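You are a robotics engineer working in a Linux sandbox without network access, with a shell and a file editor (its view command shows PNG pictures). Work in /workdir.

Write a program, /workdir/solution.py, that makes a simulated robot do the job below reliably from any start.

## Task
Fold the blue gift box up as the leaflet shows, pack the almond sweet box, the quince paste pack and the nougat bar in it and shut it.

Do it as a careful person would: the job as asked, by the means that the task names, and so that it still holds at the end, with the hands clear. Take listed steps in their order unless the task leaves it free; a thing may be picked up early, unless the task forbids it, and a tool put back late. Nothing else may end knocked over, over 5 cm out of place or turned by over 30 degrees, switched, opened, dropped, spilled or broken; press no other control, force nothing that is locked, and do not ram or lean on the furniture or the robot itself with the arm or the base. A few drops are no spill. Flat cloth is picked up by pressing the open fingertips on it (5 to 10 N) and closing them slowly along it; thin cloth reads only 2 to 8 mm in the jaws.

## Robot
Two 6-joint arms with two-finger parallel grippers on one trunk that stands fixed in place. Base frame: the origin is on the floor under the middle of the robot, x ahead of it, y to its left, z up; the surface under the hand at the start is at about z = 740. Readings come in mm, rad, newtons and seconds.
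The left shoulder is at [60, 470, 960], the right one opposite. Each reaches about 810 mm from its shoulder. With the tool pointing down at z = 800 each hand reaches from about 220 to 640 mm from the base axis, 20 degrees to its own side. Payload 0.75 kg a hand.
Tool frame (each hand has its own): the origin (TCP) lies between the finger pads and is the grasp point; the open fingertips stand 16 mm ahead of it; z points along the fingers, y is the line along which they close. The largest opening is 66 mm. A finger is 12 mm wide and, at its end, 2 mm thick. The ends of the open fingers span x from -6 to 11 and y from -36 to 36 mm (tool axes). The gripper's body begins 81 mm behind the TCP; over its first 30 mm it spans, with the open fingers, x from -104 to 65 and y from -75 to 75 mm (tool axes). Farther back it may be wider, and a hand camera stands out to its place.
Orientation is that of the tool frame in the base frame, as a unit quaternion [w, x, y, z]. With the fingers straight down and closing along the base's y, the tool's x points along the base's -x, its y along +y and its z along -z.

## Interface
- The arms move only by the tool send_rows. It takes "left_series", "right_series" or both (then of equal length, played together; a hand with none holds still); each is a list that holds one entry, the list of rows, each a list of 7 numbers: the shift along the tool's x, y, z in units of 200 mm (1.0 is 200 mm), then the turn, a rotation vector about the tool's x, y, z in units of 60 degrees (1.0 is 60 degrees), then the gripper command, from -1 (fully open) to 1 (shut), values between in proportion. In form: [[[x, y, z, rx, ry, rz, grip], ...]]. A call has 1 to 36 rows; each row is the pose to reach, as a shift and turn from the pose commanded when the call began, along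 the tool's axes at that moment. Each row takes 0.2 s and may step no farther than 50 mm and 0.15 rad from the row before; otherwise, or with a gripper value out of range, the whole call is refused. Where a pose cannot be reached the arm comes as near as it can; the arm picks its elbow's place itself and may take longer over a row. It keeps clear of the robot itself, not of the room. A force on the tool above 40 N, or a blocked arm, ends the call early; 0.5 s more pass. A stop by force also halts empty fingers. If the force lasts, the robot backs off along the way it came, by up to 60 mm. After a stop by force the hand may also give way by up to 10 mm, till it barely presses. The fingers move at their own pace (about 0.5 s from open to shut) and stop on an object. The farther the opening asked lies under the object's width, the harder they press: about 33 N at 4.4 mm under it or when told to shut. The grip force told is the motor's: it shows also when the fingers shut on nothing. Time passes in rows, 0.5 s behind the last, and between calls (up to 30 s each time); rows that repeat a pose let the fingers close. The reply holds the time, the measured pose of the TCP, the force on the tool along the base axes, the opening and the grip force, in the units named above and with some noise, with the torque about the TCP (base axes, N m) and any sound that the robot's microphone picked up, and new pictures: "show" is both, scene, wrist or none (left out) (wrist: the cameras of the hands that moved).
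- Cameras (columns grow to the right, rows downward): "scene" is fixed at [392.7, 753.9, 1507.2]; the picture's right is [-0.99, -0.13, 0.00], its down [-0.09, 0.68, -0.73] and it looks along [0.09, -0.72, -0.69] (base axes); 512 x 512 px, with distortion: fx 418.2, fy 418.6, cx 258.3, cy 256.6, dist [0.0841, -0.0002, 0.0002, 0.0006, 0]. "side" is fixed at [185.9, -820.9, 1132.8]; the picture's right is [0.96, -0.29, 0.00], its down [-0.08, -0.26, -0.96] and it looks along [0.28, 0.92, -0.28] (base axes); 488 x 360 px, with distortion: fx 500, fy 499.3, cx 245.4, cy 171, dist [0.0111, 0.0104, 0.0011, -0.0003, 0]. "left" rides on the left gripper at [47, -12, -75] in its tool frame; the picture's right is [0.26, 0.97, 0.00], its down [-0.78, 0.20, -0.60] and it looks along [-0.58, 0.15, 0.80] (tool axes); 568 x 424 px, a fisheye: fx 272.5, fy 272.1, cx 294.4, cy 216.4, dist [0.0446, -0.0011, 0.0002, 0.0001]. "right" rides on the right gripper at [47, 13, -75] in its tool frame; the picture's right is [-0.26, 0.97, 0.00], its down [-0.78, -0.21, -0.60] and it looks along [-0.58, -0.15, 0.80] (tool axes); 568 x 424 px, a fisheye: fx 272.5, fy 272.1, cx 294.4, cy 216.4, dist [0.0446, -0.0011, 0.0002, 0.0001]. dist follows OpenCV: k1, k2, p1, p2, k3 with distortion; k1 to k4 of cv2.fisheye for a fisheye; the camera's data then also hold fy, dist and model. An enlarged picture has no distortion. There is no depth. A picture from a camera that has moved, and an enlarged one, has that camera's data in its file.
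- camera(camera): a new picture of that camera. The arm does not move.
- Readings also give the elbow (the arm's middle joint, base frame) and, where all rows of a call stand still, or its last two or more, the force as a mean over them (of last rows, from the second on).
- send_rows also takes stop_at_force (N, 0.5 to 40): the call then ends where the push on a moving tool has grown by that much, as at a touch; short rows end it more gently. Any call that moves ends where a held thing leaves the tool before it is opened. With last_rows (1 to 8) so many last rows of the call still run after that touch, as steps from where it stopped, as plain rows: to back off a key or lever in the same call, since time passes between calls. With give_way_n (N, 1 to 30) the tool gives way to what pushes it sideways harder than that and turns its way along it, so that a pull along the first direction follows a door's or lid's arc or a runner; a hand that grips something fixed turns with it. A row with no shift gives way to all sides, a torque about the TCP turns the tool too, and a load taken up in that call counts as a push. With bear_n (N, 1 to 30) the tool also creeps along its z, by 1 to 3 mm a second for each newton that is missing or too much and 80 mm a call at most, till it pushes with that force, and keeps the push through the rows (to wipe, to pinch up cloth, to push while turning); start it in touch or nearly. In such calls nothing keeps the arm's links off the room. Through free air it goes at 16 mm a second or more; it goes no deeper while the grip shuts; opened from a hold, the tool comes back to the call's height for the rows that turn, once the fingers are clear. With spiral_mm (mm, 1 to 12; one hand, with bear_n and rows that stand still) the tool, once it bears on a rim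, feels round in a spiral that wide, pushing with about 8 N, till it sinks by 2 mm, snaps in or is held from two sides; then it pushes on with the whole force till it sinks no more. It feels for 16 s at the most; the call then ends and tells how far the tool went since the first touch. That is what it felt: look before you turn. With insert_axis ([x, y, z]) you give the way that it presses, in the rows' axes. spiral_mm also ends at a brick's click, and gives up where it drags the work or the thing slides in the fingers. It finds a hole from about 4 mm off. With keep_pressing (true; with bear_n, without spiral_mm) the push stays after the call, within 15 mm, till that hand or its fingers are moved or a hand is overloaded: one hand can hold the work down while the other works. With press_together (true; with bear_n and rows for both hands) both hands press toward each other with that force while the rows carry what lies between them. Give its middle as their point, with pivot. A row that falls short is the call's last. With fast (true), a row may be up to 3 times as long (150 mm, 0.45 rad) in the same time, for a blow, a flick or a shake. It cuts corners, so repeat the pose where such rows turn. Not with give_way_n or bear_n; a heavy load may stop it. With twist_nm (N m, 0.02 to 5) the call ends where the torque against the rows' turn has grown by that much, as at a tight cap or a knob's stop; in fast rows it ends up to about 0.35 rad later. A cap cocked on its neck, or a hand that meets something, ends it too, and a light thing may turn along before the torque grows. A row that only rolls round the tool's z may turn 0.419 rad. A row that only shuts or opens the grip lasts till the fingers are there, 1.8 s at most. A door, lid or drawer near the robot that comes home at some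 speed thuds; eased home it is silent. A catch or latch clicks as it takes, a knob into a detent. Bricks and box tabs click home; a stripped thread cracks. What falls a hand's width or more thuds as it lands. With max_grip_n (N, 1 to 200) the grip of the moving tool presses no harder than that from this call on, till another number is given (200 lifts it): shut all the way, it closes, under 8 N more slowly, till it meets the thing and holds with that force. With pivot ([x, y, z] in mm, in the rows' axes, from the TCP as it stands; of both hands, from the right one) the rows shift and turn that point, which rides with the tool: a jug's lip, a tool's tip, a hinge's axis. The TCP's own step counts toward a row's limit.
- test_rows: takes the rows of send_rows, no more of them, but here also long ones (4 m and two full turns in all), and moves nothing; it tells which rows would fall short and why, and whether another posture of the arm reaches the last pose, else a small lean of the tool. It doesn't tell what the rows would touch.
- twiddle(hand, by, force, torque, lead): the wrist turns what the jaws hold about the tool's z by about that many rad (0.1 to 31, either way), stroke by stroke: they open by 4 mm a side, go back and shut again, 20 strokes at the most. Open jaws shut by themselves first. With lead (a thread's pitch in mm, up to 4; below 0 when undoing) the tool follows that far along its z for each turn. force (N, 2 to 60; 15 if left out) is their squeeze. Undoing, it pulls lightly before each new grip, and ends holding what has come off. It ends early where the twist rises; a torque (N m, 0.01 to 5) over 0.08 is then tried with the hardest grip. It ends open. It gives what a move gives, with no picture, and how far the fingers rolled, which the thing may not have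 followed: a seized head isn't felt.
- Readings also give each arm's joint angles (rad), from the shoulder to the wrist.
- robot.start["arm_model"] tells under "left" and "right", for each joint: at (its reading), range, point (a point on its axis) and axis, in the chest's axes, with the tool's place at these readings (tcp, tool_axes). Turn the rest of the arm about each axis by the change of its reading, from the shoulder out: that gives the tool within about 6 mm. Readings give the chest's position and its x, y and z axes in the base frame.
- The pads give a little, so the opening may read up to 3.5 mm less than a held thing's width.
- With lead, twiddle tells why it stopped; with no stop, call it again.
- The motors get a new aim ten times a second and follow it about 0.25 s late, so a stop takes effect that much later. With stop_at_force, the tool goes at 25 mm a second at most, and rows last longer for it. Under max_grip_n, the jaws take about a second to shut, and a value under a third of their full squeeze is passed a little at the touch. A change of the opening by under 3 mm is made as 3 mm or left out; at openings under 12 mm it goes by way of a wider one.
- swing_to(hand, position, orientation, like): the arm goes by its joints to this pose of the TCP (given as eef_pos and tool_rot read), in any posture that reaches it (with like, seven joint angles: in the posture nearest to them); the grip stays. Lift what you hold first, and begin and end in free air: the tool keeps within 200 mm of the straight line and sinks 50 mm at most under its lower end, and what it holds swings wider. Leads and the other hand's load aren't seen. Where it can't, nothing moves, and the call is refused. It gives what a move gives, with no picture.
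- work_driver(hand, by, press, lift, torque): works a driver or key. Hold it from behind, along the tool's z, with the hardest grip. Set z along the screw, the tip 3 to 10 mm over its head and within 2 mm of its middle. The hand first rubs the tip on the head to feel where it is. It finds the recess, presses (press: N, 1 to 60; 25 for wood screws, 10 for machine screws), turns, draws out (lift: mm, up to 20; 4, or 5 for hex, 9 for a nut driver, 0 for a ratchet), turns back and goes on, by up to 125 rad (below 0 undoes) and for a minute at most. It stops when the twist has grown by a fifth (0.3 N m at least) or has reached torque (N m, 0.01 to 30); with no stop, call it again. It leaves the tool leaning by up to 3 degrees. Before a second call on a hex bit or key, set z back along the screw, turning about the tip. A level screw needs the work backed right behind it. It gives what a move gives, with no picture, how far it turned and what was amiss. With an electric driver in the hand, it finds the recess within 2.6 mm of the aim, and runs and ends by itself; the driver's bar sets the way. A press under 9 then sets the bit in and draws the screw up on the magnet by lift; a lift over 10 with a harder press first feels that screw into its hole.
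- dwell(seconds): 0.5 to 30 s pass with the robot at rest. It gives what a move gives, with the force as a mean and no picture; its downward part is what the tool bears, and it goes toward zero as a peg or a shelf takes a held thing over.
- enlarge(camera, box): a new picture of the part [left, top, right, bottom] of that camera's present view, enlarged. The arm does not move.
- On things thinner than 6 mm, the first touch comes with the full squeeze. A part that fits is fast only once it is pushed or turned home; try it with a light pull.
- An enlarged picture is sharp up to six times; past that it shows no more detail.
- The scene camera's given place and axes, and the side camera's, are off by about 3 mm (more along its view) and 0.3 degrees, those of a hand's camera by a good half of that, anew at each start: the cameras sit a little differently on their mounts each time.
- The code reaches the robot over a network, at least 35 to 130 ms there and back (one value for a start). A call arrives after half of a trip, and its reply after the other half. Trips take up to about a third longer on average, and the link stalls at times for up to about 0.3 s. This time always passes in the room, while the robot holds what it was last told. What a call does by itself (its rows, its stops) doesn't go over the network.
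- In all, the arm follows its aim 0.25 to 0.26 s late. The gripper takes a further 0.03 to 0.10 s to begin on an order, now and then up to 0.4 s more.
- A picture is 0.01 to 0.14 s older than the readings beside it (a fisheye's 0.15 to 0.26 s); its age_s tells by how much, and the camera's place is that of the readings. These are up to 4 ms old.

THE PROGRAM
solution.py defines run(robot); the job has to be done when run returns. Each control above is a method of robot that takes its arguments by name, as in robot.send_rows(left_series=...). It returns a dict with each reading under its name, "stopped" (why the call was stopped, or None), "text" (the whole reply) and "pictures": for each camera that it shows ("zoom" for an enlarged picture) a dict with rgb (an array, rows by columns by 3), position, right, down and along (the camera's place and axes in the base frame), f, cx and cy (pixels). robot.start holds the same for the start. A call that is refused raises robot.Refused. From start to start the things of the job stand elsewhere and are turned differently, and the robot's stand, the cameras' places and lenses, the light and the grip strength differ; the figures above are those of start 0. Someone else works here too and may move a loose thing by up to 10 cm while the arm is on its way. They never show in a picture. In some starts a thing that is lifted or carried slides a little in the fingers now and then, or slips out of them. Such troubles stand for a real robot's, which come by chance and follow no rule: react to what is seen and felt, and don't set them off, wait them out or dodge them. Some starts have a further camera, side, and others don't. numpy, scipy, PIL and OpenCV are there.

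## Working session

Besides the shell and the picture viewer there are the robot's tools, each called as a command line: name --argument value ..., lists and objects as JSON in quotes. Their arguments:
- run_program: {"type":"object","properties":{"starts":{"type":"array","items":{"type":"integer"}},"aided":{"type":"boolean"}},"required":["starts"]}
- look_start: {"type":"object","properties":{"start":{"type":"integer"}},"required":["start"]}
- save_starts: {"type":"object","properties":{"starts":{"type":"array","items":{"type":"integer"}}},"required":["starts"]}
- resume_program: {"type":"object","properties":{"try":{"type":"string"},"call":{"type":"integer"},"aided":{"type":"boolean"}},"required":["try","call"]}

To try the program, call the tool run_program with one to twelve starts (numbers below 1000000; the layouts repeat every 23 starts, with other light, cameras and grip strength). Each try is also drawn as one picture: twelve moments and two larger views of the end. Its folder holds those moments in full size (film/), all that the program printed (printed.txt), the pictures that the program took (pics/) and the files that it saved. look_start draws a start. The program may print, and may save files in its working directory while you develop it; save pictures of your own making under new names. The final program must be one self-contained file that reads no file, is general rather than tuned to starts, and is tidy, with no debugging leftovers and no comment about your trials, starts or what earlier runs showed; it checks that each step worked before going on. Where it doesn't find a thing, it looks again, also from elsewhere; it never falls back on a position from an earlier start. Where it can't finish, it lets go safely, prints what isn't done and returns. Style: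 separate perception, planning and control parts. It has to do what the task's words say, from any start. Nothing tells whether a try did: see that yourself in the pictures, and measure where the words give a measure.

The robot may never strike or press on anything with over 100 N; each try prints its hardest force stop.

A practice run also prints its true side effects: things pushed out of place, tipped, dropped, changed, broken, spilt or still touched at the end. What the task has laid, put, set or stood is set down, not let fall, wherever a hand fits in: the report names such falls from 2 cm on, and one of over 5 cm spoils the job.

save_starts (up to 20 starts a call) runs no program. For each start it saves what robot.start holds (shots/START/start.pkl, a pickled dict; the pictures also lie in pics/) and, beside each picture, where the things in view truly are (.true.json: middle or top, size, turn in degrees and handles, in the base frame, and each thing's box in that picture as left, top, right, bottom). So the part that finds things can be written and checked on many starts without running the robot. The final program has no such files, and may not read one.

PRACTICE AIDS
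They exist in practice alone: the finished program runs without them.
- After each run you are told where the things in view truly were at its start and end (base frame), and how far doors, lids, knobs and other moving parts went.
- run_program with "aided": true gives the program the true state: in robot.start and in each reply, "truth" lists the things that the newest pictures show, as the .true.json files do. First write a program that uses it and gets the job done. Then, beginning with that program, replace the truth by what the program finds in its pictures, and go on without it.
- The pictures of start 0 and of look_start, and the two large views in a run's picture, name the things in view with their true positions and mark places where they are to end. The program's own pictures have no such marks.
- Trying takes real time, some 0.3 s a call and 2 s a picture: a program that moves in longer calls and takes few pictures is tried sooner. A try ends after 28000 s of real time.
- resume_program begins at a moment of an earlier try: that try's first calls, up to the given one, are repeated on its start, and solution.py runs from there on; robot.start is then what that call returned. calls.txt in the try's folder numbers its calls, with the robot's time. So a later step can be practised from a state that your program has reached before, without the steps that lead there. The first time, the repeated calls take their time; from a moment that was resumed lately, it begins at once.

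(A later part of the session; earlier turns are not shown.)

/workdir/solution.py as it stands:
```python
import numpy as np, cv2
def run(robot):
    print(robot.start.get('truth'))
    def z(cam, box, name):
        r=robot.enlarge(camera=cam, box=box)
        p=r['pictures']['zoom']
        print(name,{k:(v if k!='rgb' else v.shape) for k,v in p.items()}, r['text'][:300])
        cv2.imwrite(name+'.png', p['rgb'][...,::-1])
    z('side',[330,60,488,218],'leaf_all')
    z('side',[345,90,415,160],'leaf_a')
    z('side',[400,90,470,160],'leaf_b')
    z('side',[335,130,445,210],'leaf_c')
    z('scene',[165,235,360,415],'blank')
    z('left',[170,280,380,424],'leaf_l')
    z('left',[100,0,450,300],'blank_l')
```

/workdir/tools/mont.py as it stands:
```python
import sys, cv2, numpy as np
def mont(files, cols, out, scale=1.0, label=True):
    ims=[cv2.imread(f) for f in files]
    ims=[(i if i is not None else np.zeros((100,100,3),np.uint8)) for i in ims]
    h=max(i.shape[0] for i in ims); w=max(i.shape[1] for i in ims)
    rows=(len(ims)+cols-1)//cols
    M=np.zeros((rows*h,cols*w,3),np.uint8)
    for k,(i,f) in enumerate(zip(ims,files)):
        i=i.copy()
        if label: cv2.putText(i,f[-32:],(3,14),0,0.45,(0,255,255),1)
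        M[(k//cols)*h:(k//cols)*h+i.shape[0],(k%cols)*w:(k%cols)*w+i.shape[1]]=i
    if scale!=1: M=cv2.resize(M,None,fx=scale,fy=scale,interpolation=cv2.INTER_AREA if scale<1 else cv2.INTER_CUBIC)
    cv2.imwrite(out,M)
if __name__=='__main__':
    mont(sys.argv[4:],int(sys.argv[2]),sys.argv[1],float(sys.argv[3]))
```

run_program --starts '[0]' --aided true

```text
start 0: the program ran to its end; ended at 1 s after 7 calls; force stops 0; side effects: none; picture: runs/003_start0/film.png
truly, at the start (base frame, mm): blue gift box middle [377.0, 130.0, 741.0], turned -90.0 degrees; almond sweet box middle [588.0, -241.0, 761.0], turned -126.0 degrees; blue gift box inside top [381.0, 130.0, 743.0], turned -90.0 degrees; quince paste pack middle [520.0, -186.0, 761.0], turned -135.0 degrees; nougat bar middle [457.0, -137.0, 762.0], turned -125.0 degrees; blue gift box front wall middle [289.0, 129.0, 741.0], turned to 0.0 degrees (shut 90.0, open 0.0); blue gift box left front ear middle [289.0, 239.0, 741.0], turned to -0.0 degrees (shut 90.0, open 0.0); blue gift box left outer wall middle [376.0, 250.0, 741.0], turned to -0.0 degrees (shut 90.0, open 0.0); blue gift box right front ear middle [291.0, 19.0, 741.0], turned to -0.0 degrees (shut 90.0, open 0.0); blue gift box back wall middle [465.0, 131.0, 741.0], turned to -0.0 degrees (shut 90.0, open 0.0); blue gift box right outer wall middle [378.0, 10.0, 741.0], turned to -0.0 degrees (shut 90.0, open 0.0); blue gift box left wall top middle [375.0, 285.0, 741.0], turned to 0.0 degrees (shut 90.0, open 0.0); blue gift box left back ear middle [462.0, 241.0, 741.0], turned to 0.0 degrees (shut 90.0, open 0.0); blue gift box right wall top middle [378.0, -25.0, 741.0], turned to 0.0 degrees (shut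 90.0, open 0.0); blue gift box right back ear middle [464.0, 21.0, 741.0], turned to 0.0 degrees (shut 90.0, open 0.0); blue gift box left inner wall middle [375.0, 319.0, 741.0], turned to 0.0 degrees (shut 90.0, open 0.0)
truly, at the end (base frame, mm): blue gift box middle [377.0, 130.0, 741.0], turned -90.0 degrees; almond sweet box middle [588.0, -241.0, 761.0], turned -126.0 degrees; blue gift box inside top [381.0, 130.0, 743.0], turned -90.0 degrees; quince paste pack middle [520.0, -186.0, 761.0], turned -135.0 degrees; nougat bar middle [457.0, -137.0, 762.0], turned -125.0 degrees; blue gift box front wall middle [289.0, 129.0, 741.0], turned to 0.0 degrees (shut 90.0, open 0.0); blue gift box left front ear middle [289.0, 239.0, 741.0], turned to -0.0 degrees (shut 90.0, open 0.0); blue gift box left outer wall middle [376.0, 250.0, 741.0], turned to -0.0 degrees (shut 90.0, open 0.0); blue gift box right front ear middle [291.0, 19.0, 741.0], turned to -0.0 degrees (shut 90.0, open 0.0); blue gift box back wall middle [465.0, 131.0, 741.0], turned to -0.0 degrees (shut 90.0, open 0.0); blue gift box right outer wall middle [378.0, 10.0, 741.0], turned to -0.0 degrees (shut 90.0, open 0.0); blue gift box left wall top middle [375.0, 285.0, 741.0], turned to 0.0 degrees (shut 90.0, open 0.0); blue gift box left back ear middle [462.0, 241.0, 741.0], turned to 0.0 degrees (shut 90.0, open 0.0); blue gift box right wall top middle [378.0, -25.0, 741.0], turned to 0.0 degrees (shut 90.0, open 0.0); blue gift box right back ear middle [464.0, 21.0, 741.0], turned to 0.0 degrees (shut 90.0, open 0.0); blue gift box left inner wall middle [375.0, 319.0, 741.0], turned to 0.0 degrees (shut 90.0, open 0.0)
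truly, parts that move: blue gift box front wall turns from 90 (shut) to 0 (open) degrees: 0 at the start, 0 to 0 on the way, 0 at the end; blue gift box left front ear turns from 90 (shut) to 0 (open) degrees: -0 at the start, -0 to -0 on the way, -0 at the end; blue gift box left outer wall turns from 90 (shut) to 0 (open) degrees: -0 at the start, -0 to -0 on the way, -0 at the end; blue gift box right front ear turns from 90 (shut) to 0 (open) degrees: -0 at the start, -0 to -0 on the way, -0 at the end; blue gift box back wall turns from 90 (shut) to 0 (open) degrees: -0 at the start, -0 to -0 on the way, -0 at the end; blue gift box right outer wall turns from 90 (shut) to 0 (open) degrees: -0 at the start, -0 to -0 on the way, -0 at the end; blue gift box left wall top turns from 90 (shut) to 0 (open) degrees: 0 at the start, 0 to 0 on the way, 0 at the end; blue gift box left back ear turns from 90 (shut) to 0 (open) degrees: 0 at the start, 0 to 0 on the way, 0 at the end
 'turns', 'axis': [-1.0, -0.01, 0.0], 'pivot': [466.0, 46.0, 741.0], 'now': 0.0, 'shut_open': [90.0, 0.0]}, {'name': 'blue gift box left inner wall', 'centre': [375.0, 319.0, 741.0], 'handles': [[375.0, 342.0, 741.0]], 'moves': 'turns', 'axis': [1.0, 0.01, 0.0], 'pivot': [375.0, 288.0, 741.0], 'now': 0.0, 'shut_open': [90.0, 0.0]}]
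leaf_all {'position': array([ 185.9, -820.9, 1132.8]), 'right': array([ 0.9568, -0.2907,  0.    ]), 'down': array([-0.0799, -0.2631, -0.9615]), 'along': array([ 0.2795,  0.9199, -0.275 ]), 'f': 1136.0, 'cx': -95.7, 'cy': 252.6, 'age_s': 0.029, 'rgb': (360, 488, 3)} 2.27 times; it has an f, cx and cy of its own
leaf_a {'position': array([ 185.9, -820.9, 1132.8]), 'right': array([ 0.9568, -0.2907,  0.    ]), 'down': array([-0.0799, -0.2631, -0.9615]), 'along': array([ 0.2795,  0.9199, -0.275 ]), 'f': 2566.8, 'cx': -446.6, 'cy': 416.3, 'age_s': 0.039, 'rgb': (360, 488, 3)} 5.13 times; it has an f, cx and cy of its own
leaf_b {'position': array([ 185.9, -820.9, 1132.8]), 'right': array([ 0.9568, -0.2907,  0.    ]), 'down': array([-0.0799, -0.2631, -0.9615]), 'along': array([ 0.2795,  0.9199, -0.275 ]), 'f': 2566.8, 'cx': -727.9, 'cy': 416.3, 'age_s': 0.026, 'rgb': (360, 488, 3)} 5.13 times; it has an f, cx and cy of its own
leaf_c {'position': array([ 185.9, -820.9, 1132.8]), 'right': array([ 0.9568, -0.2907,  0.    ]), 'down': array([-0.0799, -0.2631, -0.9615]), 'along': array([ 0.2795,  0.9199, -0.275 ]), 'f': 2223.1, 'cx': -398.3, 'cy': 184.2, 'age_s': 0.036, 'rgb': (360, 488, 3)} 4.45 times; it has an f, cx and cy of its own
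blank {'position': array([ 392.7,  753.9, 1507.2]), 'right': array([-0.992 , -0.1261,  0.    ]), 'down': array([-0.0864,  0.6797, -0.7284]), 'along': array([ 0.0918, -0.7225, -0.6852]), 'f': 1103.1, 'cx': 245.0, 'cy': 78.1, 'age_s': 0.025, 'rgb': (512, 512, 3)} 2.64 times; it has an f, cx and cy of its own
leaf_l {'position': array([ 278.7,  124. , 1073.6]), 'right': array([-0.2528,  0.9672,  0.0231]), 'down': array([0.7864, 0.1916, 0.5872]), 'along': array([ 0.5636,  0.1666, -0.8091]), 'f': 573.1, 'cx': 342.2, 'cy': -70.6, 'age_s': 0.206, 'rgb': (568, 568, 3)} 2.10 times; it has an f, cx and cy of its own
blank_l {'position': array([ 278.7,  124. , 1073.6]), 'right': array([-0.2529,  0.9672,  0.023 ]), 'down': array([0.7864, 0.1917, 0.5872]), 'along': array([ 0.5636,  0.1666, -0.8091]), 'f': 300.0, 'cx': 327.1, 'cy': 410.2, 'age_s': 0.203, 'rgb': (568, 568, 3)} 1.10 times; it has an f, cx and cy of its own
```

```bash
cd /workdir; ls -R runs/003_start0 | head -50; cd runs/003_start0; python3 ../../tools/mont.py ../../view/a.png 2 1.6 leaf_all.png leaf_a.png leaf_b.png leaf_c.png;  python3 ../../tools/mont.py ../../view/b.png 3 1.0 blank.png leaf_l.png blank_l.png
```

```text
runs/003_start0:
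blank.png
blank_l.png
calls.txt
film
film.png
leaf_a.png
leaf_all.png
leaf_b.png
leaf_c.png
leaf_l.png
pics
printed.txt
solution.py

runs/003_start0/film:
00_0s.png
01_0s.png
02_0s.png
03_0s.png
04_0s.png
05_0s.png
06_1s.png
07_1s.png
08_1s.png
09_1s.png
10_1s.png
11_1s.png

runs/003_start0/pics:
000_left.json
000_left.png
000_right.json
000_right.png
000_scene.json
000_scene.png
000_side.json
000_side.png
001_zoom.json
001_zoom.png
002_zoom.json
002_zoom.png
003_zoom.json
003_zoom.png
004_zoom.json
004_zoom.png
005_zoom.json
005_zoom.png
006_zoom.json
006_zoom.png
```

View /workdir/view/a.png

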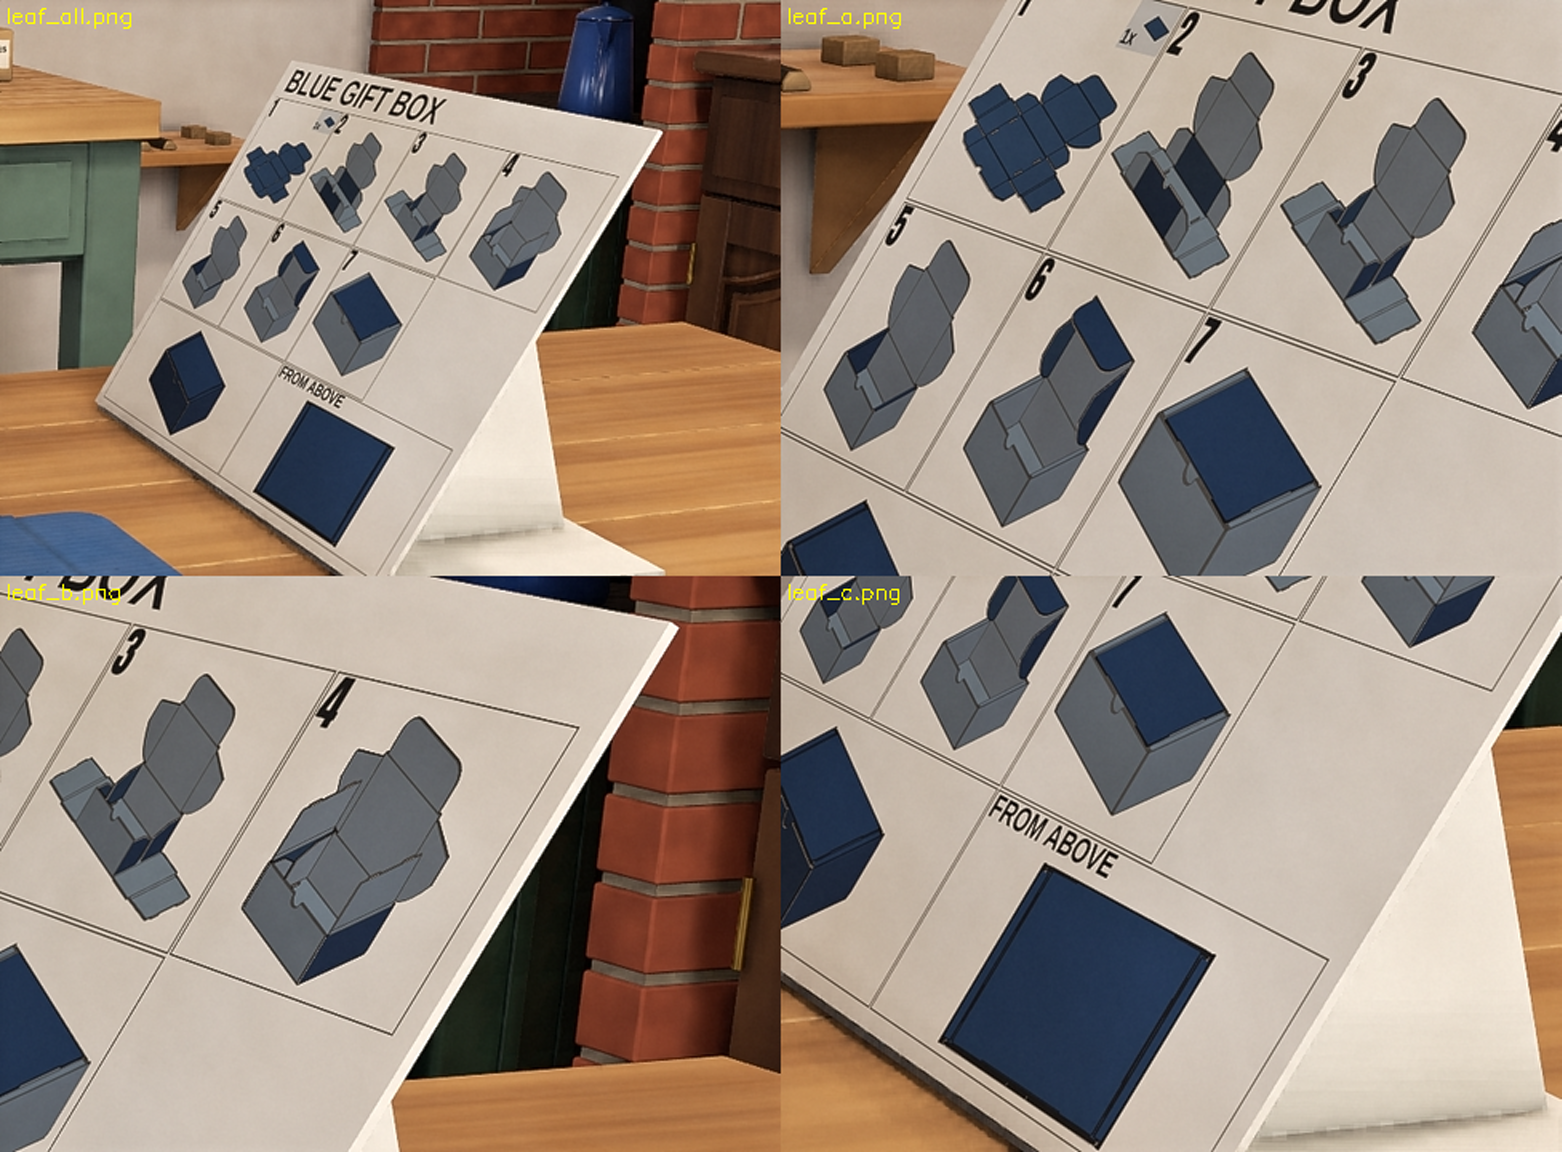

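View /workdir/view/b.png

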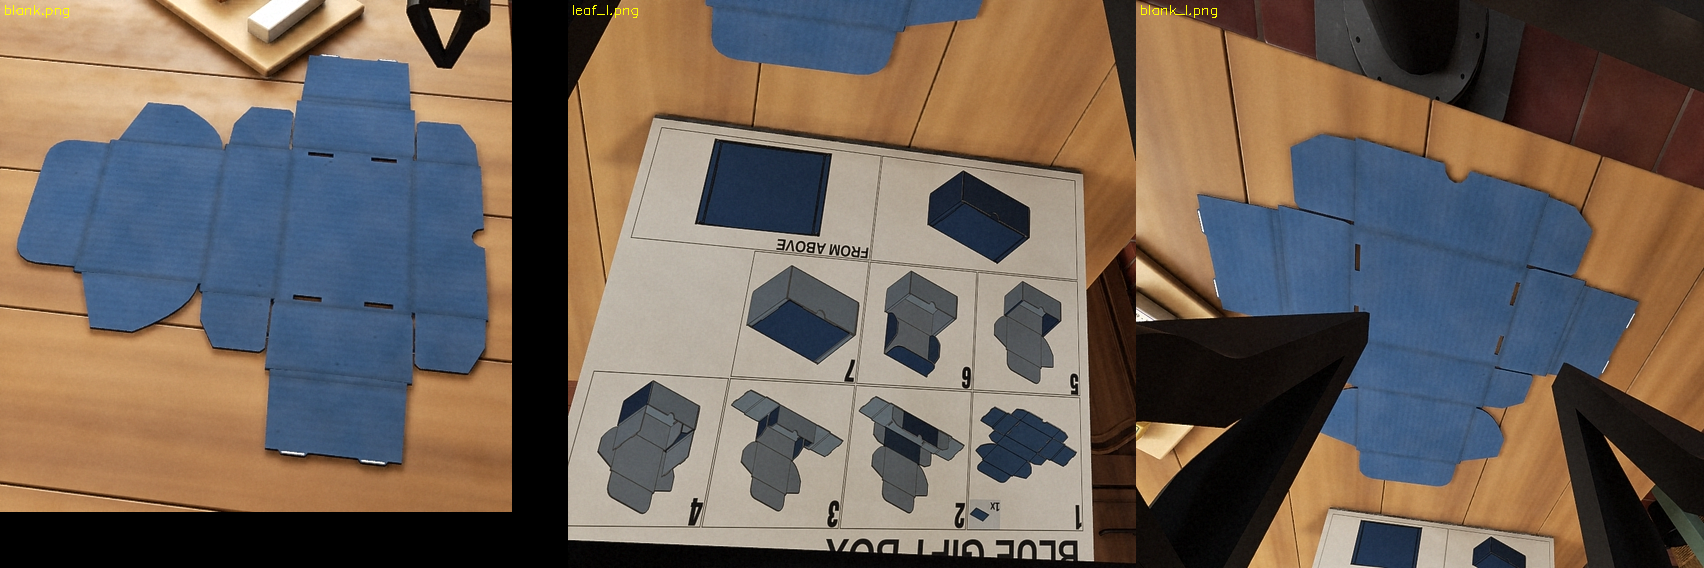

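```bash
cd /workdir; mkdir -p src
cat > src/base0.py <<'E'
import numpy as np, cv2
from scipy.spatial.transform import Rotation as Rot
np.set_printoptions(precision=1, suppress=True, linewidth=200)
def unit(v):
    v=np.asarray(v,float); return v/np.linalg.norm(v)
def T(R=None,p=None):
    M=np.eye(4)
    if R is not None: M[:3,:3]=R
    if p is not None: M[:3,3]=p
    return M
def q2R(q): return Rot.from_quat([q[1],q[2],q[3],q[0]]).as_matrix()
def R2q(R):
    q=Rot.from_matrix(R).as_quat(); return [float(q[3]),float(q[0]),float(q[1]),float(q[2])]
def rv2R(v): return Rot.from_rotvec(v).as_matrix()
def R2rv(R): return Rot.from_matrix(R).as_rotvec()
def aim(z,y):
    z=unit(z); y=np.asarray(y,float); y=unit(y-z*(y@z)); return np.column_stack([np.cross(y,z),y,z])
def interp(A,B,s):
    return T(A[:3,:3]@rv2R(s*R2rv(A[:3,:3].T@B[:3,:3])),A[:3,3]*(1-s)+B[:3,3]*s)
class Bot:
    def __init__(s,robot):
        s.r=robot; s.last=robot.start
        s.cmd={h:s.meas(h) for h in('left','right')}
        s.grip={h:-1.0 for h in s.cmd}
    def meas(s,h): return T(q2R(s.last[h+'_tool_rot']),s.last[h+'_eef_pos'])
    def rows(s,h,poses,grip):
        C=np.linalg.inv(s.cmd[h]); out=[]
        for P in poses:
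            D=C@P; out.append([*map(float,D[:3,3]/200),*map(float,R2rv(D[:3,:3])/(np.pi/3)),float(grip)])
        return out
    def path(s,A,goals,step,turn=0.13):
        out=[]
        for B in goals:
            n=max(1,int(np.ceil(max(np.linalg.norm(B[:3,3]-A[:3,3])/step,np.linalg.norm(R2rv(A[:3,:3].T@B[:3,:3]))/turn))))
            out+=[interp(A,B,(i+1)/n) for i in range(n)]; A=B
        return out
    def move(s,h,goals,step=30,grip=None,hold=0,**kw):
        if isinstance(goals,np.ndarray): goals=[goals]
        if grip is not None: s.grip[h]=grip
        P=s.path(s.cmd[h],goals,step); P+=[P[-1]]*hold
        show=kw.pop('show',None)
        while P:
            c,P=P[:36],P[36:]
            k=dict(kw)
            if show and not P: k['show']=show
            s.last=s.r.send_rows(**{h+'_series':[s.rows(h,c,s.grip[h])]},**k)
            s.cmd[h]=c[-1]
            if s.last['stopped']:
                s.cmd[h]=s.meas(h); return s.last['stopped']
    def rep(s,h,tag=''):
        M=s.meas(h); C=s.cmd[h]
        print(tag,h,'t',s.last['time_s'],'pos',M[:3,3],'dp',M[:3,3]-C[:3,3],'dr',np.degrees(R2rv(M[:3,:3]@C[:3,:3].T)),'F',np.array(s.last[h+'_wrist_force']),'gap',s.last[h+'_finger_gap'],'stop',s.last['stopped'])
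E
cat > src/e1.py <<'E'
def run(robot):
    b=Bot(robot)
    def z(cam, box): robot.enlarge(camera=cam, box=box)
    z('side',[120,0,300,130])
    z('scene',[265,110,395,240])
    D=aim([0,0,-1],[0,1,0])
    b.move('left',T(D,[330,330,1100]),hold=2); b.rep('left'); print(b.last['text']); print(list(b.last.keys())); print(len(b.last['truth']))
    for bx in ([165,255,260,350],[240,235,335,330],[240,320,335,415],[280,265,385,370]): z('scene',bx)
    b.move('right',T(D,[400,-300,850]),hold=2); b.rep('right')
    b.move('right',T(D,[400,-300,850]),hold=2,grip=1); b.rep('right')
    robot.camera(camera='side')
    robot.camera(camera='right')
    b.move('left',T(D,[400,130,1000]),hold=2); b.rep('left')
    b.move('left',T(D,[400,130,900]),hold=2); b.rep('left')
    b.move('left',T(D,[400,130,800]),hold=2,grip=1); b.rep('left')
    robot.camera(camera='left')
    robot.camera(camera='side')
    z('side',[140,60,340,240])
    st=b.move('left',T(D,[400,130,740]),step=5,stop_at_force=6); b.rep('left'); print(b.last['text'])
    b.last=robot.dwell(seconds=1); b.rep('left')
    b.move('left',b.cmd['left']); b.rep('left')
    b.move('left',T(None,[0,0,20])@b.cmd['left'],hold=2); b.rep('left')
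    for i in range(8):
        b.move('left',T(None,[0,0,-4])@b.cmd['left'],hold=1); b.rep('left')
    z('side',[180,150,280,240])
    robot.camera(camera='left')
    b.move('left',T(None,[0,0,60])@b.cmd['left'],hold=2); b.rep('left')
E
cat src/base0.py src/e1.py > solution.py
```

```text
(no output)
```

run_program --starts '[0]' --aided true

```text
start 0: the program ran to its end; ended at 30 s after 32 calls; force stops 0; side effects: none; picture: runs/004_start0/film.png
truly, at the start (base frame, mm): blue gift box middle [377.0, 130.0, 741.0], turned -90.0 degrees; almond sweet box middle [588.0, -241.0, 761.0], turned -126.0 degrees; blue gift box inside top [381.0, 130.0, 743.0], turned -90.0 degrees; quince paste pack middle [520.0, -186.0, 761.0], turned -135.0 degrees; nougat bar middle [457.0, -137.0, 762.0], turned -125.0 degrees; blue gift box front wall middle [289.0, 129.0, 741.0], turned to 0.0 degrees (shut 90.0, open 0.0); blue gift box left front ear middle [289.0, 239.0, 741.0], turned to -0.0 degrees (shut 90.0, open 0.0); blue gift box left outer wall middle [376.0, 250.0, 741.0], turned to -0.0 degrees (shut 90.0, open 0.0); blue gift box right front ear middle [291.0, 19.0, 741.0], turned to -0.0 degrees (shut 90.0, open 0.0); blue gift box back wall middle [465.0, 131.0, 741.0], turned to -0.0 degrees (shut 90.0, open 0.0); blue gift box right outer wall middle [378.0, 10.0, 741.0], turned to -0.0 degrees (shut 90.0, open 0.0); blue gift box left wall top middle [375.0, 285.0, 741.0], turned to 0.0 degrees (shut 90.0, open 0.0); blue gift box left back ear middle [462.0, 241.0, 741.0], turned to 0.0 degrees (shut 90.0, open 0.0); blue gift box right wall top middle [378.0, -25.0, 741.0], turned to 0.0 degrees (shut 90.0, open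 0.0); blue gift box right back ear middle [464.0, 21.0, 741.0], turned to 0.0 degrees (shut 90.0, open 0.0); blue gift box left inner wall middle [375.0, 319.0, 741.0], turned to 0.0 degrees (shut 90.0, open 0.0)
truly, at the end (base frame, mm): blue gift box middle [376.0, 130.0, 742.0], turned -90.0 degrees; almond sweet box middle [588.0, -241.0, 761.0], turned -126.0 degrees; blue gift box inside top [380.0, 130.0, 743.0], turned -90.0 degrees; quince paste pack middle [520.0, -186.0, 761.0], turned -135.0 degrees; nougat bar middle [457.0, -137.0, 762.0], turned -125.0 degrees; blue gift box back wall middle [465.0, 131.0, 742.0], turned to 0.0 degrees (shut 90.0, open 0.0); blue gift box front wall middle [289.0, 130.0, 742.0], turned to 0.0 degrees (shut 90.0, open 0.0); blue gift box left outer wall middle [376.0, 250.0, 742.0], turned to 0.0 degrees (shut 90.0, open 0.0); blue gift box left back ear middle [462.0, 241.0, 742.0], turned to 0.0 degrees (shut 90.0, open 0.0); blue gift box right outer wall middle [377.0, 10.0, 742.0], turned to -0.0 degrees (shut 90.0, open 0.0); blue gift box right back ear middle [464.0, 21.0, 742.0], turned to 0.0 degrees (shut 90.0, open 0.0); blue gift box lid middle [551.0, 132.0, 742.0], turned to -0.0 degrees (shut 90.0, open 0.0); blue gift box left wall top middle [375.0, 285.0, 742.0], turned to 0.0 degrees (shut 90.0, open 0.0); blue gift box left front ear middle [289.0, 239.0, 742.0], turned to 0.0 degrees (shut 90.0, open 0.0); blue gift box right front ear middle [291.0, 20.0, 742.0], turned to 0.0 degrees (shut 90.0, open 0.0); blue gift box right wall top middle [378.0, -25.0, 742.0], turned to -0.0 degrees (shut 90.0, open 0.0)
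truly, parts that move: blue gift box front wall turns from 90 (shut) to 0 (open) degrees: 0 at the start, 0 to 0 on the way, 0 at the end; blue gift box left front ear turns from 90 (shut) to 0 (open) degrees: -0 at the start, -0 to -0 on the way, 0 at the end; blue gift box left outer wall turns from 90 (shut) to 0 (open) degrees: -0 at the start, -0 to -0 on the way, 0 at the end; blue gift box right front ear turns from 90 (shut) to 0 (open) degrees: -0 at the start, -0 to -0 on the way, 0 at the end; blue gift box back wall turns from 90 (shut) to 0 (open) degrees: -0 at the start, -0 to -0 on the way, 0 at the end; blue gift box right outer wall turns from 90 (shut) to 0 (open) degrees: -0 at the start, -0 to -0 on the way, -0 at the end; blue gift box left wall top turns from 90 (shut) to 0 (open) degrees: 0 at the start, 0 to 0 on the way, 0 at the end; blue gift box left back ear turns from 90 (shut) to 0 (open) degrees: 0 at the start, 0 to 0 on the way, 0 at the end
 [0. 0. 0.] F [0.3 0.5 1.6] gap 0.0 stop stopped in row 12 (left hand): the force on the tool changed by as much as was asked; the commanded pose now lies on the row's line, as far along as the tool got
time_s: 17.2
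left_eef_pos: [402.9, 126.6, 758.8]
left_tool_rot: [0.003, -0.001, 1.0, -0.005]
left_wrist_force: [0.3, 0.5, 1.6]
left_moment: [-0.07, 0.0, -0.03]
left_finger_gap: 0.0
left_grasp_force: 25.0
left_joint angles: [0.785, 0.738, 0.0, 1.491, 0.003, 0.902, 0.784]
left_elbow: [234.1, 295.9, 1142.0]
right_eef_pos: [400.6, -299.1, 852.4]
right_tool_rot: [0.001, 0.0, 1.0, 0.003]
right_wrist_force: [-0.9, 0.3, -0.7]
right_moment: [-0.03, -0.1, 0.03]
right_finger_gap: 0.0
right_grasp_force: 26.4
right_joint angles: [0.463, 0.279, 0.0, 1.934, 0.005, 0.923, 0.459]
right_elbow: [185.0, -407.9, 1232.1]
left joints allow a turn about the tool's z of: [3.84, -2.269]
chest position: [-0.3, 0.1, 959.9]
chest axes: [[1.0, 0.0, 0.0001], [0.0, 1.0, 0.0], [-0.0001, 0.0, 1.0]]
stopped in row 12 (left hand): the force on the tool changed by as much as was asked; the commanded pose now lies on the row's line, as far along as the tool got
 left t 18.8 pos [402.9 126.6 758.9] dp [0.  0.  0.1] dr [ 0.1 -0.  -0.1] F [-1.3  0.4  1.5] gap 0.0 stop None
 left t 19.6 pos [402.9 126.6 758.9] dp [0.  0.  0.1] dr [ 0.1 -0.  -0.1] F [-0.2 -0.1  1. ] gap 0.0 stop None
 left t 20.8 pos [400.3 129.  770.6] dp [-2.6  2.4 -8.2] dr [ 0.8  0.6 -0. ] F [ 1.8 -2.5 -3. ] gap 0.0 stop None
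 left t 21.8 pos [401.  128.3 770.9] dp [-1.9  1.7 -3.9] dr [ 0.6  0.5 -0. ] F [ 0.7 -1.  -1.2] gap 0.0 stop None
 left t 22.8 pos [402.2 127.1 771.2] dp [-0.7  0.5  0.4] dr [0.2 0.  0. ] F [1.  0.  0.1] gap 0.0 stop None
 left t 23.8 pos [403.7 125.4 770.9] dp [ 0.8 -1.2  4.1] dr [-0.1 -0.3  0. ] F [-2.   1.7  1.4] gap 0.0 stop None
 left t 24.8 pos [403.7 125.6 766.9] dp [ 0.8 -1.   4.1] dr [-0.2 -0.3  0. ] F [-1.9  1.6  1.2] gap 0.0 stop None
 left t 25.8 pos [403.8 125.5 762.9] dp [ 0.9 -1.1  4.1] dr [-0.1 -0.3  0. ] F [-2.   0.8  2. ] gap 0.0 stop None
 left t 26.8 pos [403.9 125.5 759.1] dp [ 1.  -1.1  4.3] dr [-0.2 -0.5  0. ] F [-1.2  2.1  1.4] gap 0.0 stop None
 left t 27.8 pos [404.  125.4 758.6] dp [ 1.1 -1.2  7.8] dr [-0.2 -0.5  0. ] F [-4.8  4.1 10.1] gap 0.0 stop None
 left t 28.8 pos [404.2 125.1 758.7] dp [ 1.3 -1.5 11.9] dr [-0.2 -0.5  0. ] F [-6.   5.8 13.2] gap 0.0 stop None
 left t 30.4 pos [399.8 129.7 796.7] dp [ -3.1   3.1 -10.1] dr [ 1.   0.8 -0. ] F [ 0.3 -0.3 -3.1] gap 0.0 stop None
```

```bash
cd /workdir/runs/004_start0; grep -E "^ (left|right) t" printed.txt | head -7; grep -E "^\[|^[0-9]+$" printed.txt; cat calls.txt | cut -c1-150 | head -8; ls pics | grep png | tr '\n' ' '; ls -la --time-style=full-iso . | head
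```

```text
 left t 2.8 pos [ 331.7  328.5 1097.2] dp [ 1.7 -1.5 -2.8] dr [-0.2  0.2  0.2] F [ 4.3 -2.3  1.5] gap 66.0 stop None
 right t 5.9 pos [ 401.3 -298.2  853.3] dp [1.3 1.8 3.3] dr [ 0.5 -0.5  0.1] F [2.1 2.8 1.4] gap 66.0 stop None
 right t 7.5 pos [ 400.7 -298.6  853.1] dp [0.7 1.4 3.1] dr [ 0.5 -0.3 -0. ] F [-0.3 -0.9  1.2] gap 0.0 stop None
 left t 10.3 pos [ 397.6  131.7 1001.8] dp [-2.4  1.7  1.8] dr [-0.   0.2 -0. ] F [-4.5  5.9 -1.6] gap 66.0 stop None
 left t 12.1 pos [400.2 129.2 904.4] dp [ 0.2 -0.8  4.4] dr [-0.3 -0.2  0. ] F [0.1 0.  2.2] gap 66.0 stop None
 left t 13.9 pos [401.9 127.  805.9] dp [ 1.9 -3.   5.9] dr [-0.5 -0.2  0.1] F [ 0.5 -0.8  1.5] gap 0.0 stop None
 left t 17.2 pos [402.9 126.6 758.8] dp [0. 0. 0.] dr [0. 0. 0.] F [0.3 0.5 1.6] gap 0.0 stop stopped in row 12 (left hand): the force on the tool changed by as much as was asked; the commanded pose now lies on the row's line, as far along as the tool got
['stopped', 'text', 'time_s', 'left_eef_pos', 'left_tool_rot', 'left_wrist_force', 'left_mean force', 'left_moment', 'left_finger_gap', 'left_grasp_force', 'left_joint angles', 'left_elbow', 'right_eef_pos', 'right_tool_rot', 'right_wrist_force', 'right_mean force', 'right_moment', 'right_finger_gap', 'right_grasp_force', 'right_joint angles', 'right_elbow', "left joints allow a turn about the tool's z of", 'chest position', 'chest axes', 'truth', 'pictures']
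16
1 0.1 s enlarge
2 0.2 s enlarge
3 2.8 s send_rows
4 2.9 s enlarge
5 3.0 s enlarge
6 3.1 s enlarge
7 3.2 s enlarge
8 5.9 s send_rows
000_left.png 000_right.png 000_scene.png 000_side.png 001_zoom.png 002_zoom.png 004_zoom.png 005_zoom.png 006_zoom.png 007_zoom.png 011_side.png 012_right.png 017_left.png 018_side.png 019_zoom.png 035_zoom.png 036_left.png total 1088
drwxr-xr-x 4 agent agent    4096 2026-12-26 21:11:32.384086816 +0000 .
drwxr-xr-x 4 agent agent    4096 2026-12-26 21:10:30.652089589 +0000 ..
-rw-r--r-- 1 agent agent     585 1970-01-01 00:00:00.000000000 +0000 calls.txt
drwxr-xr-x 2 agent agent    4096 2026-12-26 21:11:32.372086817 +0000 film
-rw-r--r-- 1 agent agent 1079888 1970-01-01 00:00:00.000000000 +0000 film.png
drwxr-xr-x 2 agent agent    4096 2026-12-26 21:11:19.590690716 +0000 pics
-rw-r--r-- 1 agent agent    4561 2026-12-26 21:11:22.082429413 +0000 printed.txt
-rw-r--r-- 1 agent agent    3802 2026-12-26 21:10:30.657688856 +0000 solution.py
```

```bash
cd /workdir/runs/004_start0/pics; python3 ../../../tools/mont.py ../../../view/a.png 3 1.0 001_zoom.png 002_zoom.png 011_side.png 012_right.png 017_left.png 019_zoom.png 035_zoom.png 036_left.png 018_side.png
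cd /workdir; cat > tools/cam.py <<'E'
import numpy as np, cv2, json
def load(path):
    c=json.load(open(path.replace('.png','.json'))); c['rgb']=cv2.imread(path)[...,::-1]
    for k in('position','right','down','along'): c[k]=np.array(c[k],float)
    return c
def proj(c,P):
    P=np.asarray(P,float); d=P-c['position']
    x,y,z=d@c['right'],d@c['down'],d@c['along']
    k=c.get('dist'); fy=c.get('fy',c['f'])
    if c.get('model')=='fisheye':
        r=np.hypot(x,y); th=np.arctan2(r,z); t2=th*th
        s=th*(1+t2*(k[0]+t2*(k[1]+t2*(k[2]+t2*k[3]))))/np.maximum(r,1e-9); u,v=x*s,y*s
    else:
        u,v=x/z,y/z
        if k is not None:
            r2=u*u+v*v; g=1+r2*(k[0]+r2*(k[1]+r2*k[4]))
            u,v=u*g+2*k[2]*u*v+k[3]*(r2+2*u*u), v*g+k[2]*(r2+2*v*v)+2*k[3]*u*v
    return np.stack([c['f']*u+c['cx'],fy*v+c['cy']],-1)
E
python3 - <<'E'
import sys; sys.path.insert(0,'tools')
from cam import *
# rectify: box frame u = towards lid (x), v = left (y)
S=3.0
us=np.arange(-140,310,1/S); vs=np.arange(-240,240,1/S)
yaw=np.radians(0.5); c0=np.array([376.6,130.1])
U,V=np.meshgrid(us,vs[::-1])
P=np.stack([c0[0]+U*np.cos(yaw)-V*np.sin(yaw),c0[1]+U*np.sin(yaw)+V*np.cos(yaw),np.full_like(U,743)],-1)
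acc=np.zeros(U.shape+(3,)); w=np.zeros(U.shape)
for f in ['runs/003_start0/pics/005_zoom.png']+[f'runs/004_start0/pics/00{i}_zoom.png' for i in (4,5,6,7)]:
    c=load(f); q=proj(c,P).astype(np.float32)
    im=cv2.remap(np.ascontiguousarray(c['rgb']),q[...,0],q[...,1],cv2.INTER_CUBIC)
    m=((q>2)&(q<509)).all(-1)*(0.01 if '003_st' in f else 1)
    acc+=im*m[...,None]; w+=m
im=(acc/np.maximum(w,1e-6)[...,None]).astype(np.uint8)[...,::-1].copy()
cv2.imwrite('view/rect_raw.png',im)
for u in range(-140,310,20):
    x=int((u+140)*S); cv2.line(im,(x,0),(x,12),(0,0,0),1); cv2.putText(im,str(u),(x-12,26),0,0.4,(0,0,0),1)
for v in range(-220,240,20):
    y=int((240-v)*S); cv2.line(im,(0,y),(12,y),(0,0,0),1); cv2.putText(im,str(v),(14,y+4),0,0.4,(0,0,0),1)
cv2.imwrite('view/b.png',im)
E
```

```text
(no output)
```

View /workdir/view/a.png

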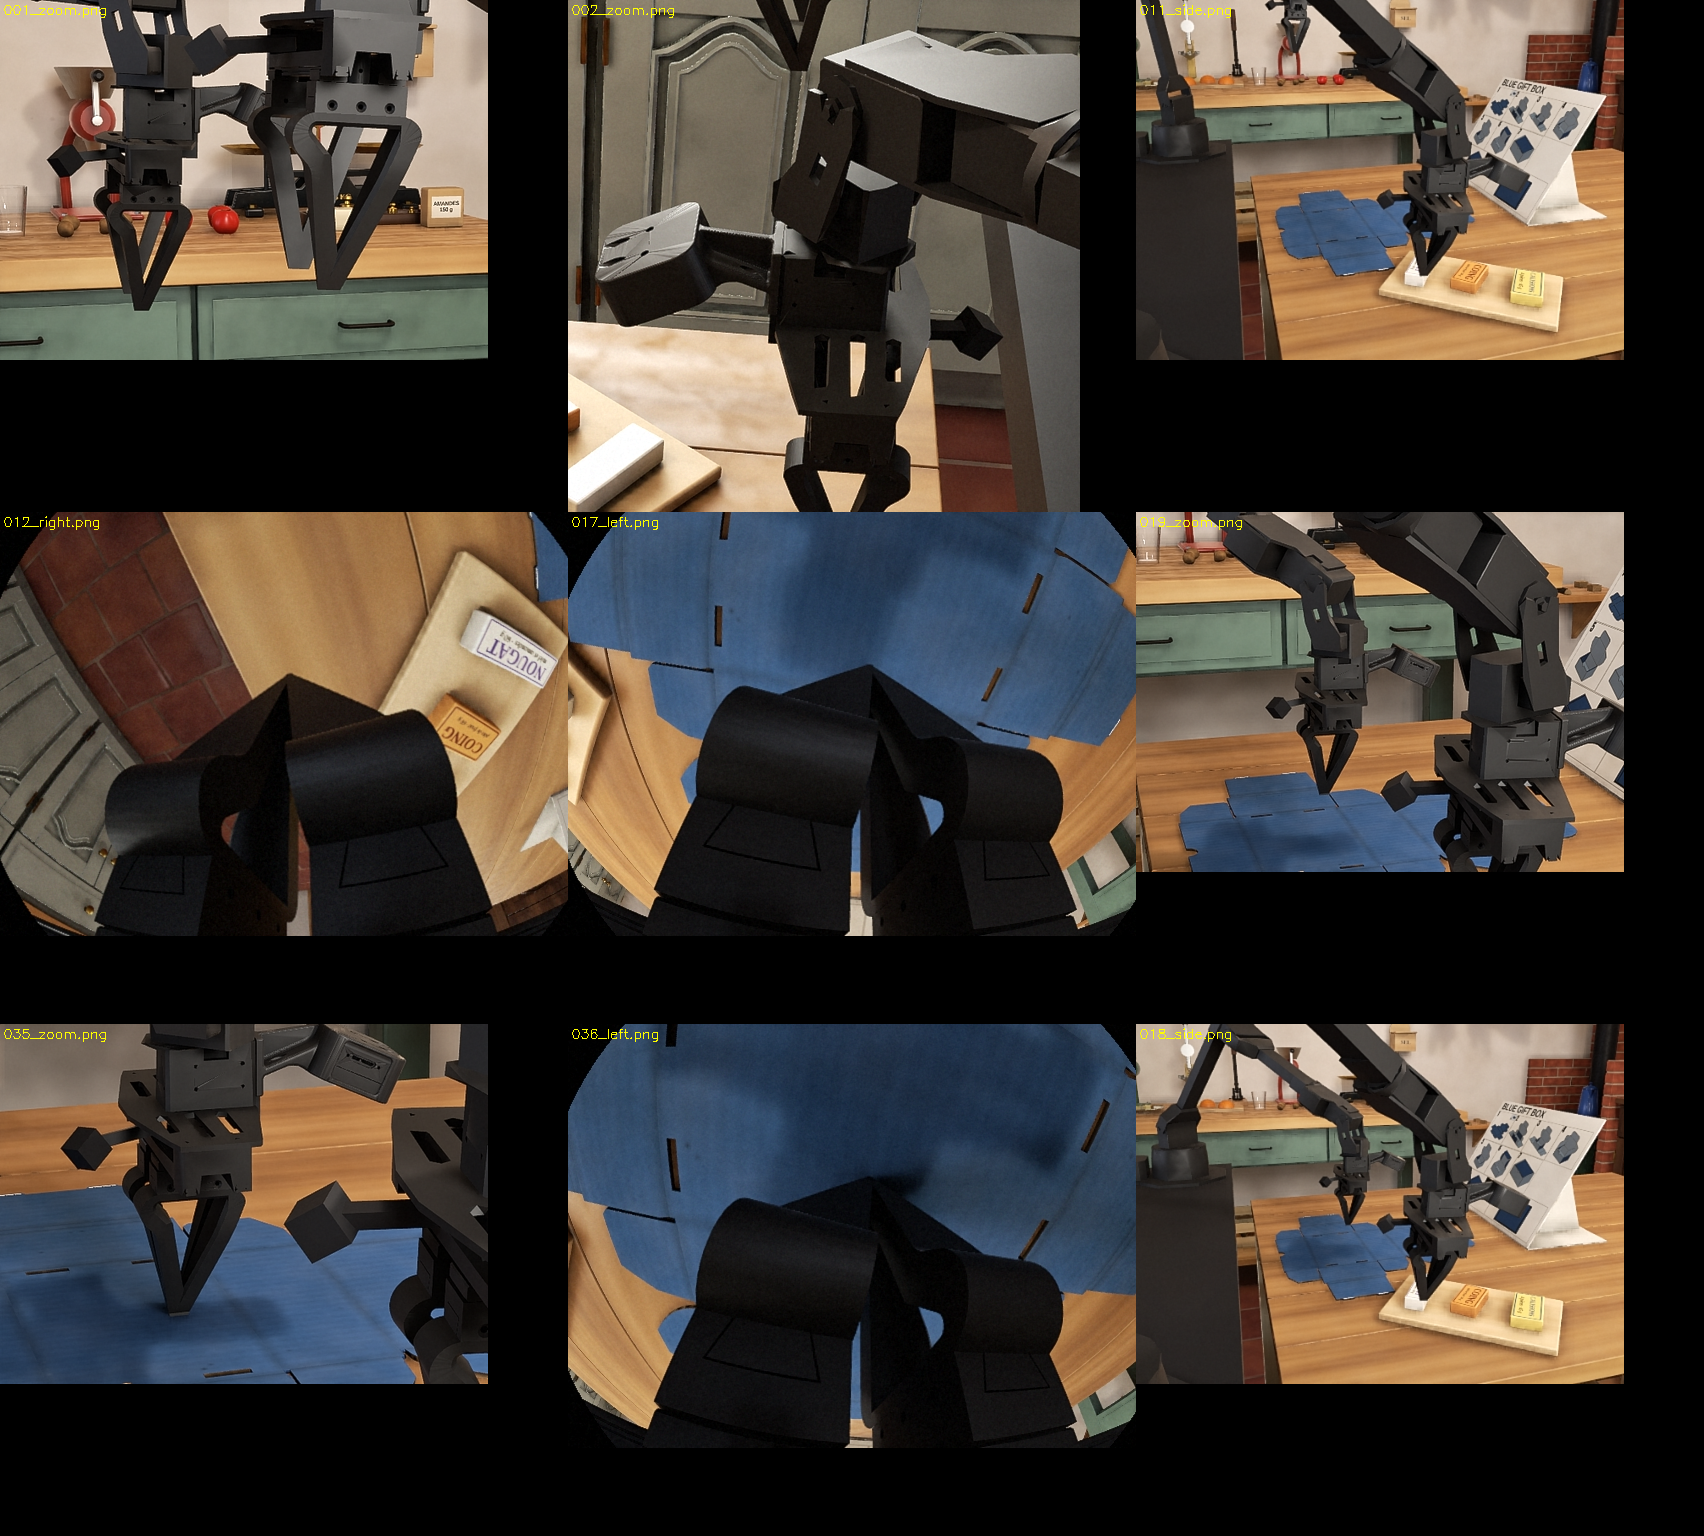

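View /workdir/view/b.png

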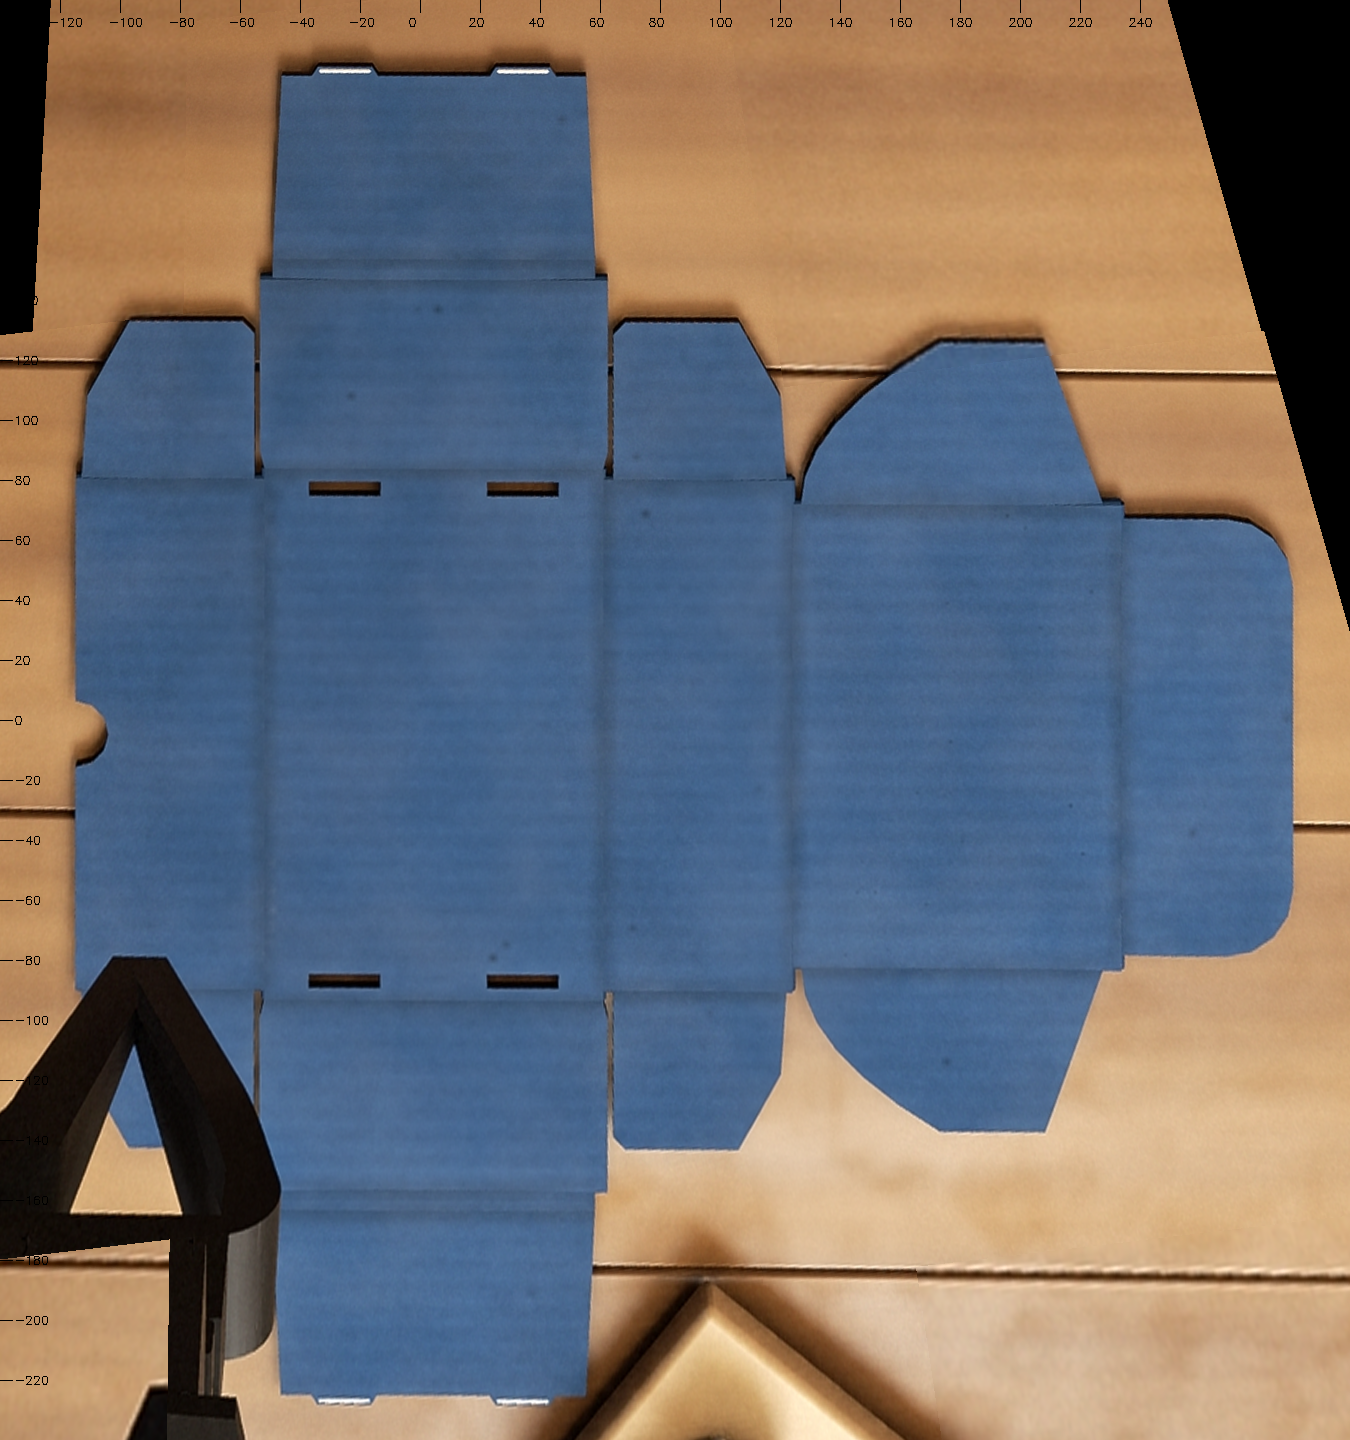

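```bash
cd /workdir
cat > src/e2.py <<'E'
def run(robot):
    b=Bot(robot)
    c=robot.start['pictures']['side']
    def z(cam, box): robot.enlarge(camera=cam, box=box)
    b.move('left',T(aim([0,0,-1],[0,1,0]),[330,450,1100]),hold=1)
    p=c['position']+520*c['along']+95*c['down']
    for y,g in((c['along'],1),(-c['right'],1),(-c['right'],-1)):
        b.move('right',T(aim(c['down'],y),p),grip=g,hold=3); b.rep('right')
        print('POSE',b.meas('right').round(4).tolist())
        z('side',[125,120,365,297])
        z('side',[45,-0,445,295])
E
cat src/base0.py src/e2.py > solution.py
```

```text
(no output)
```

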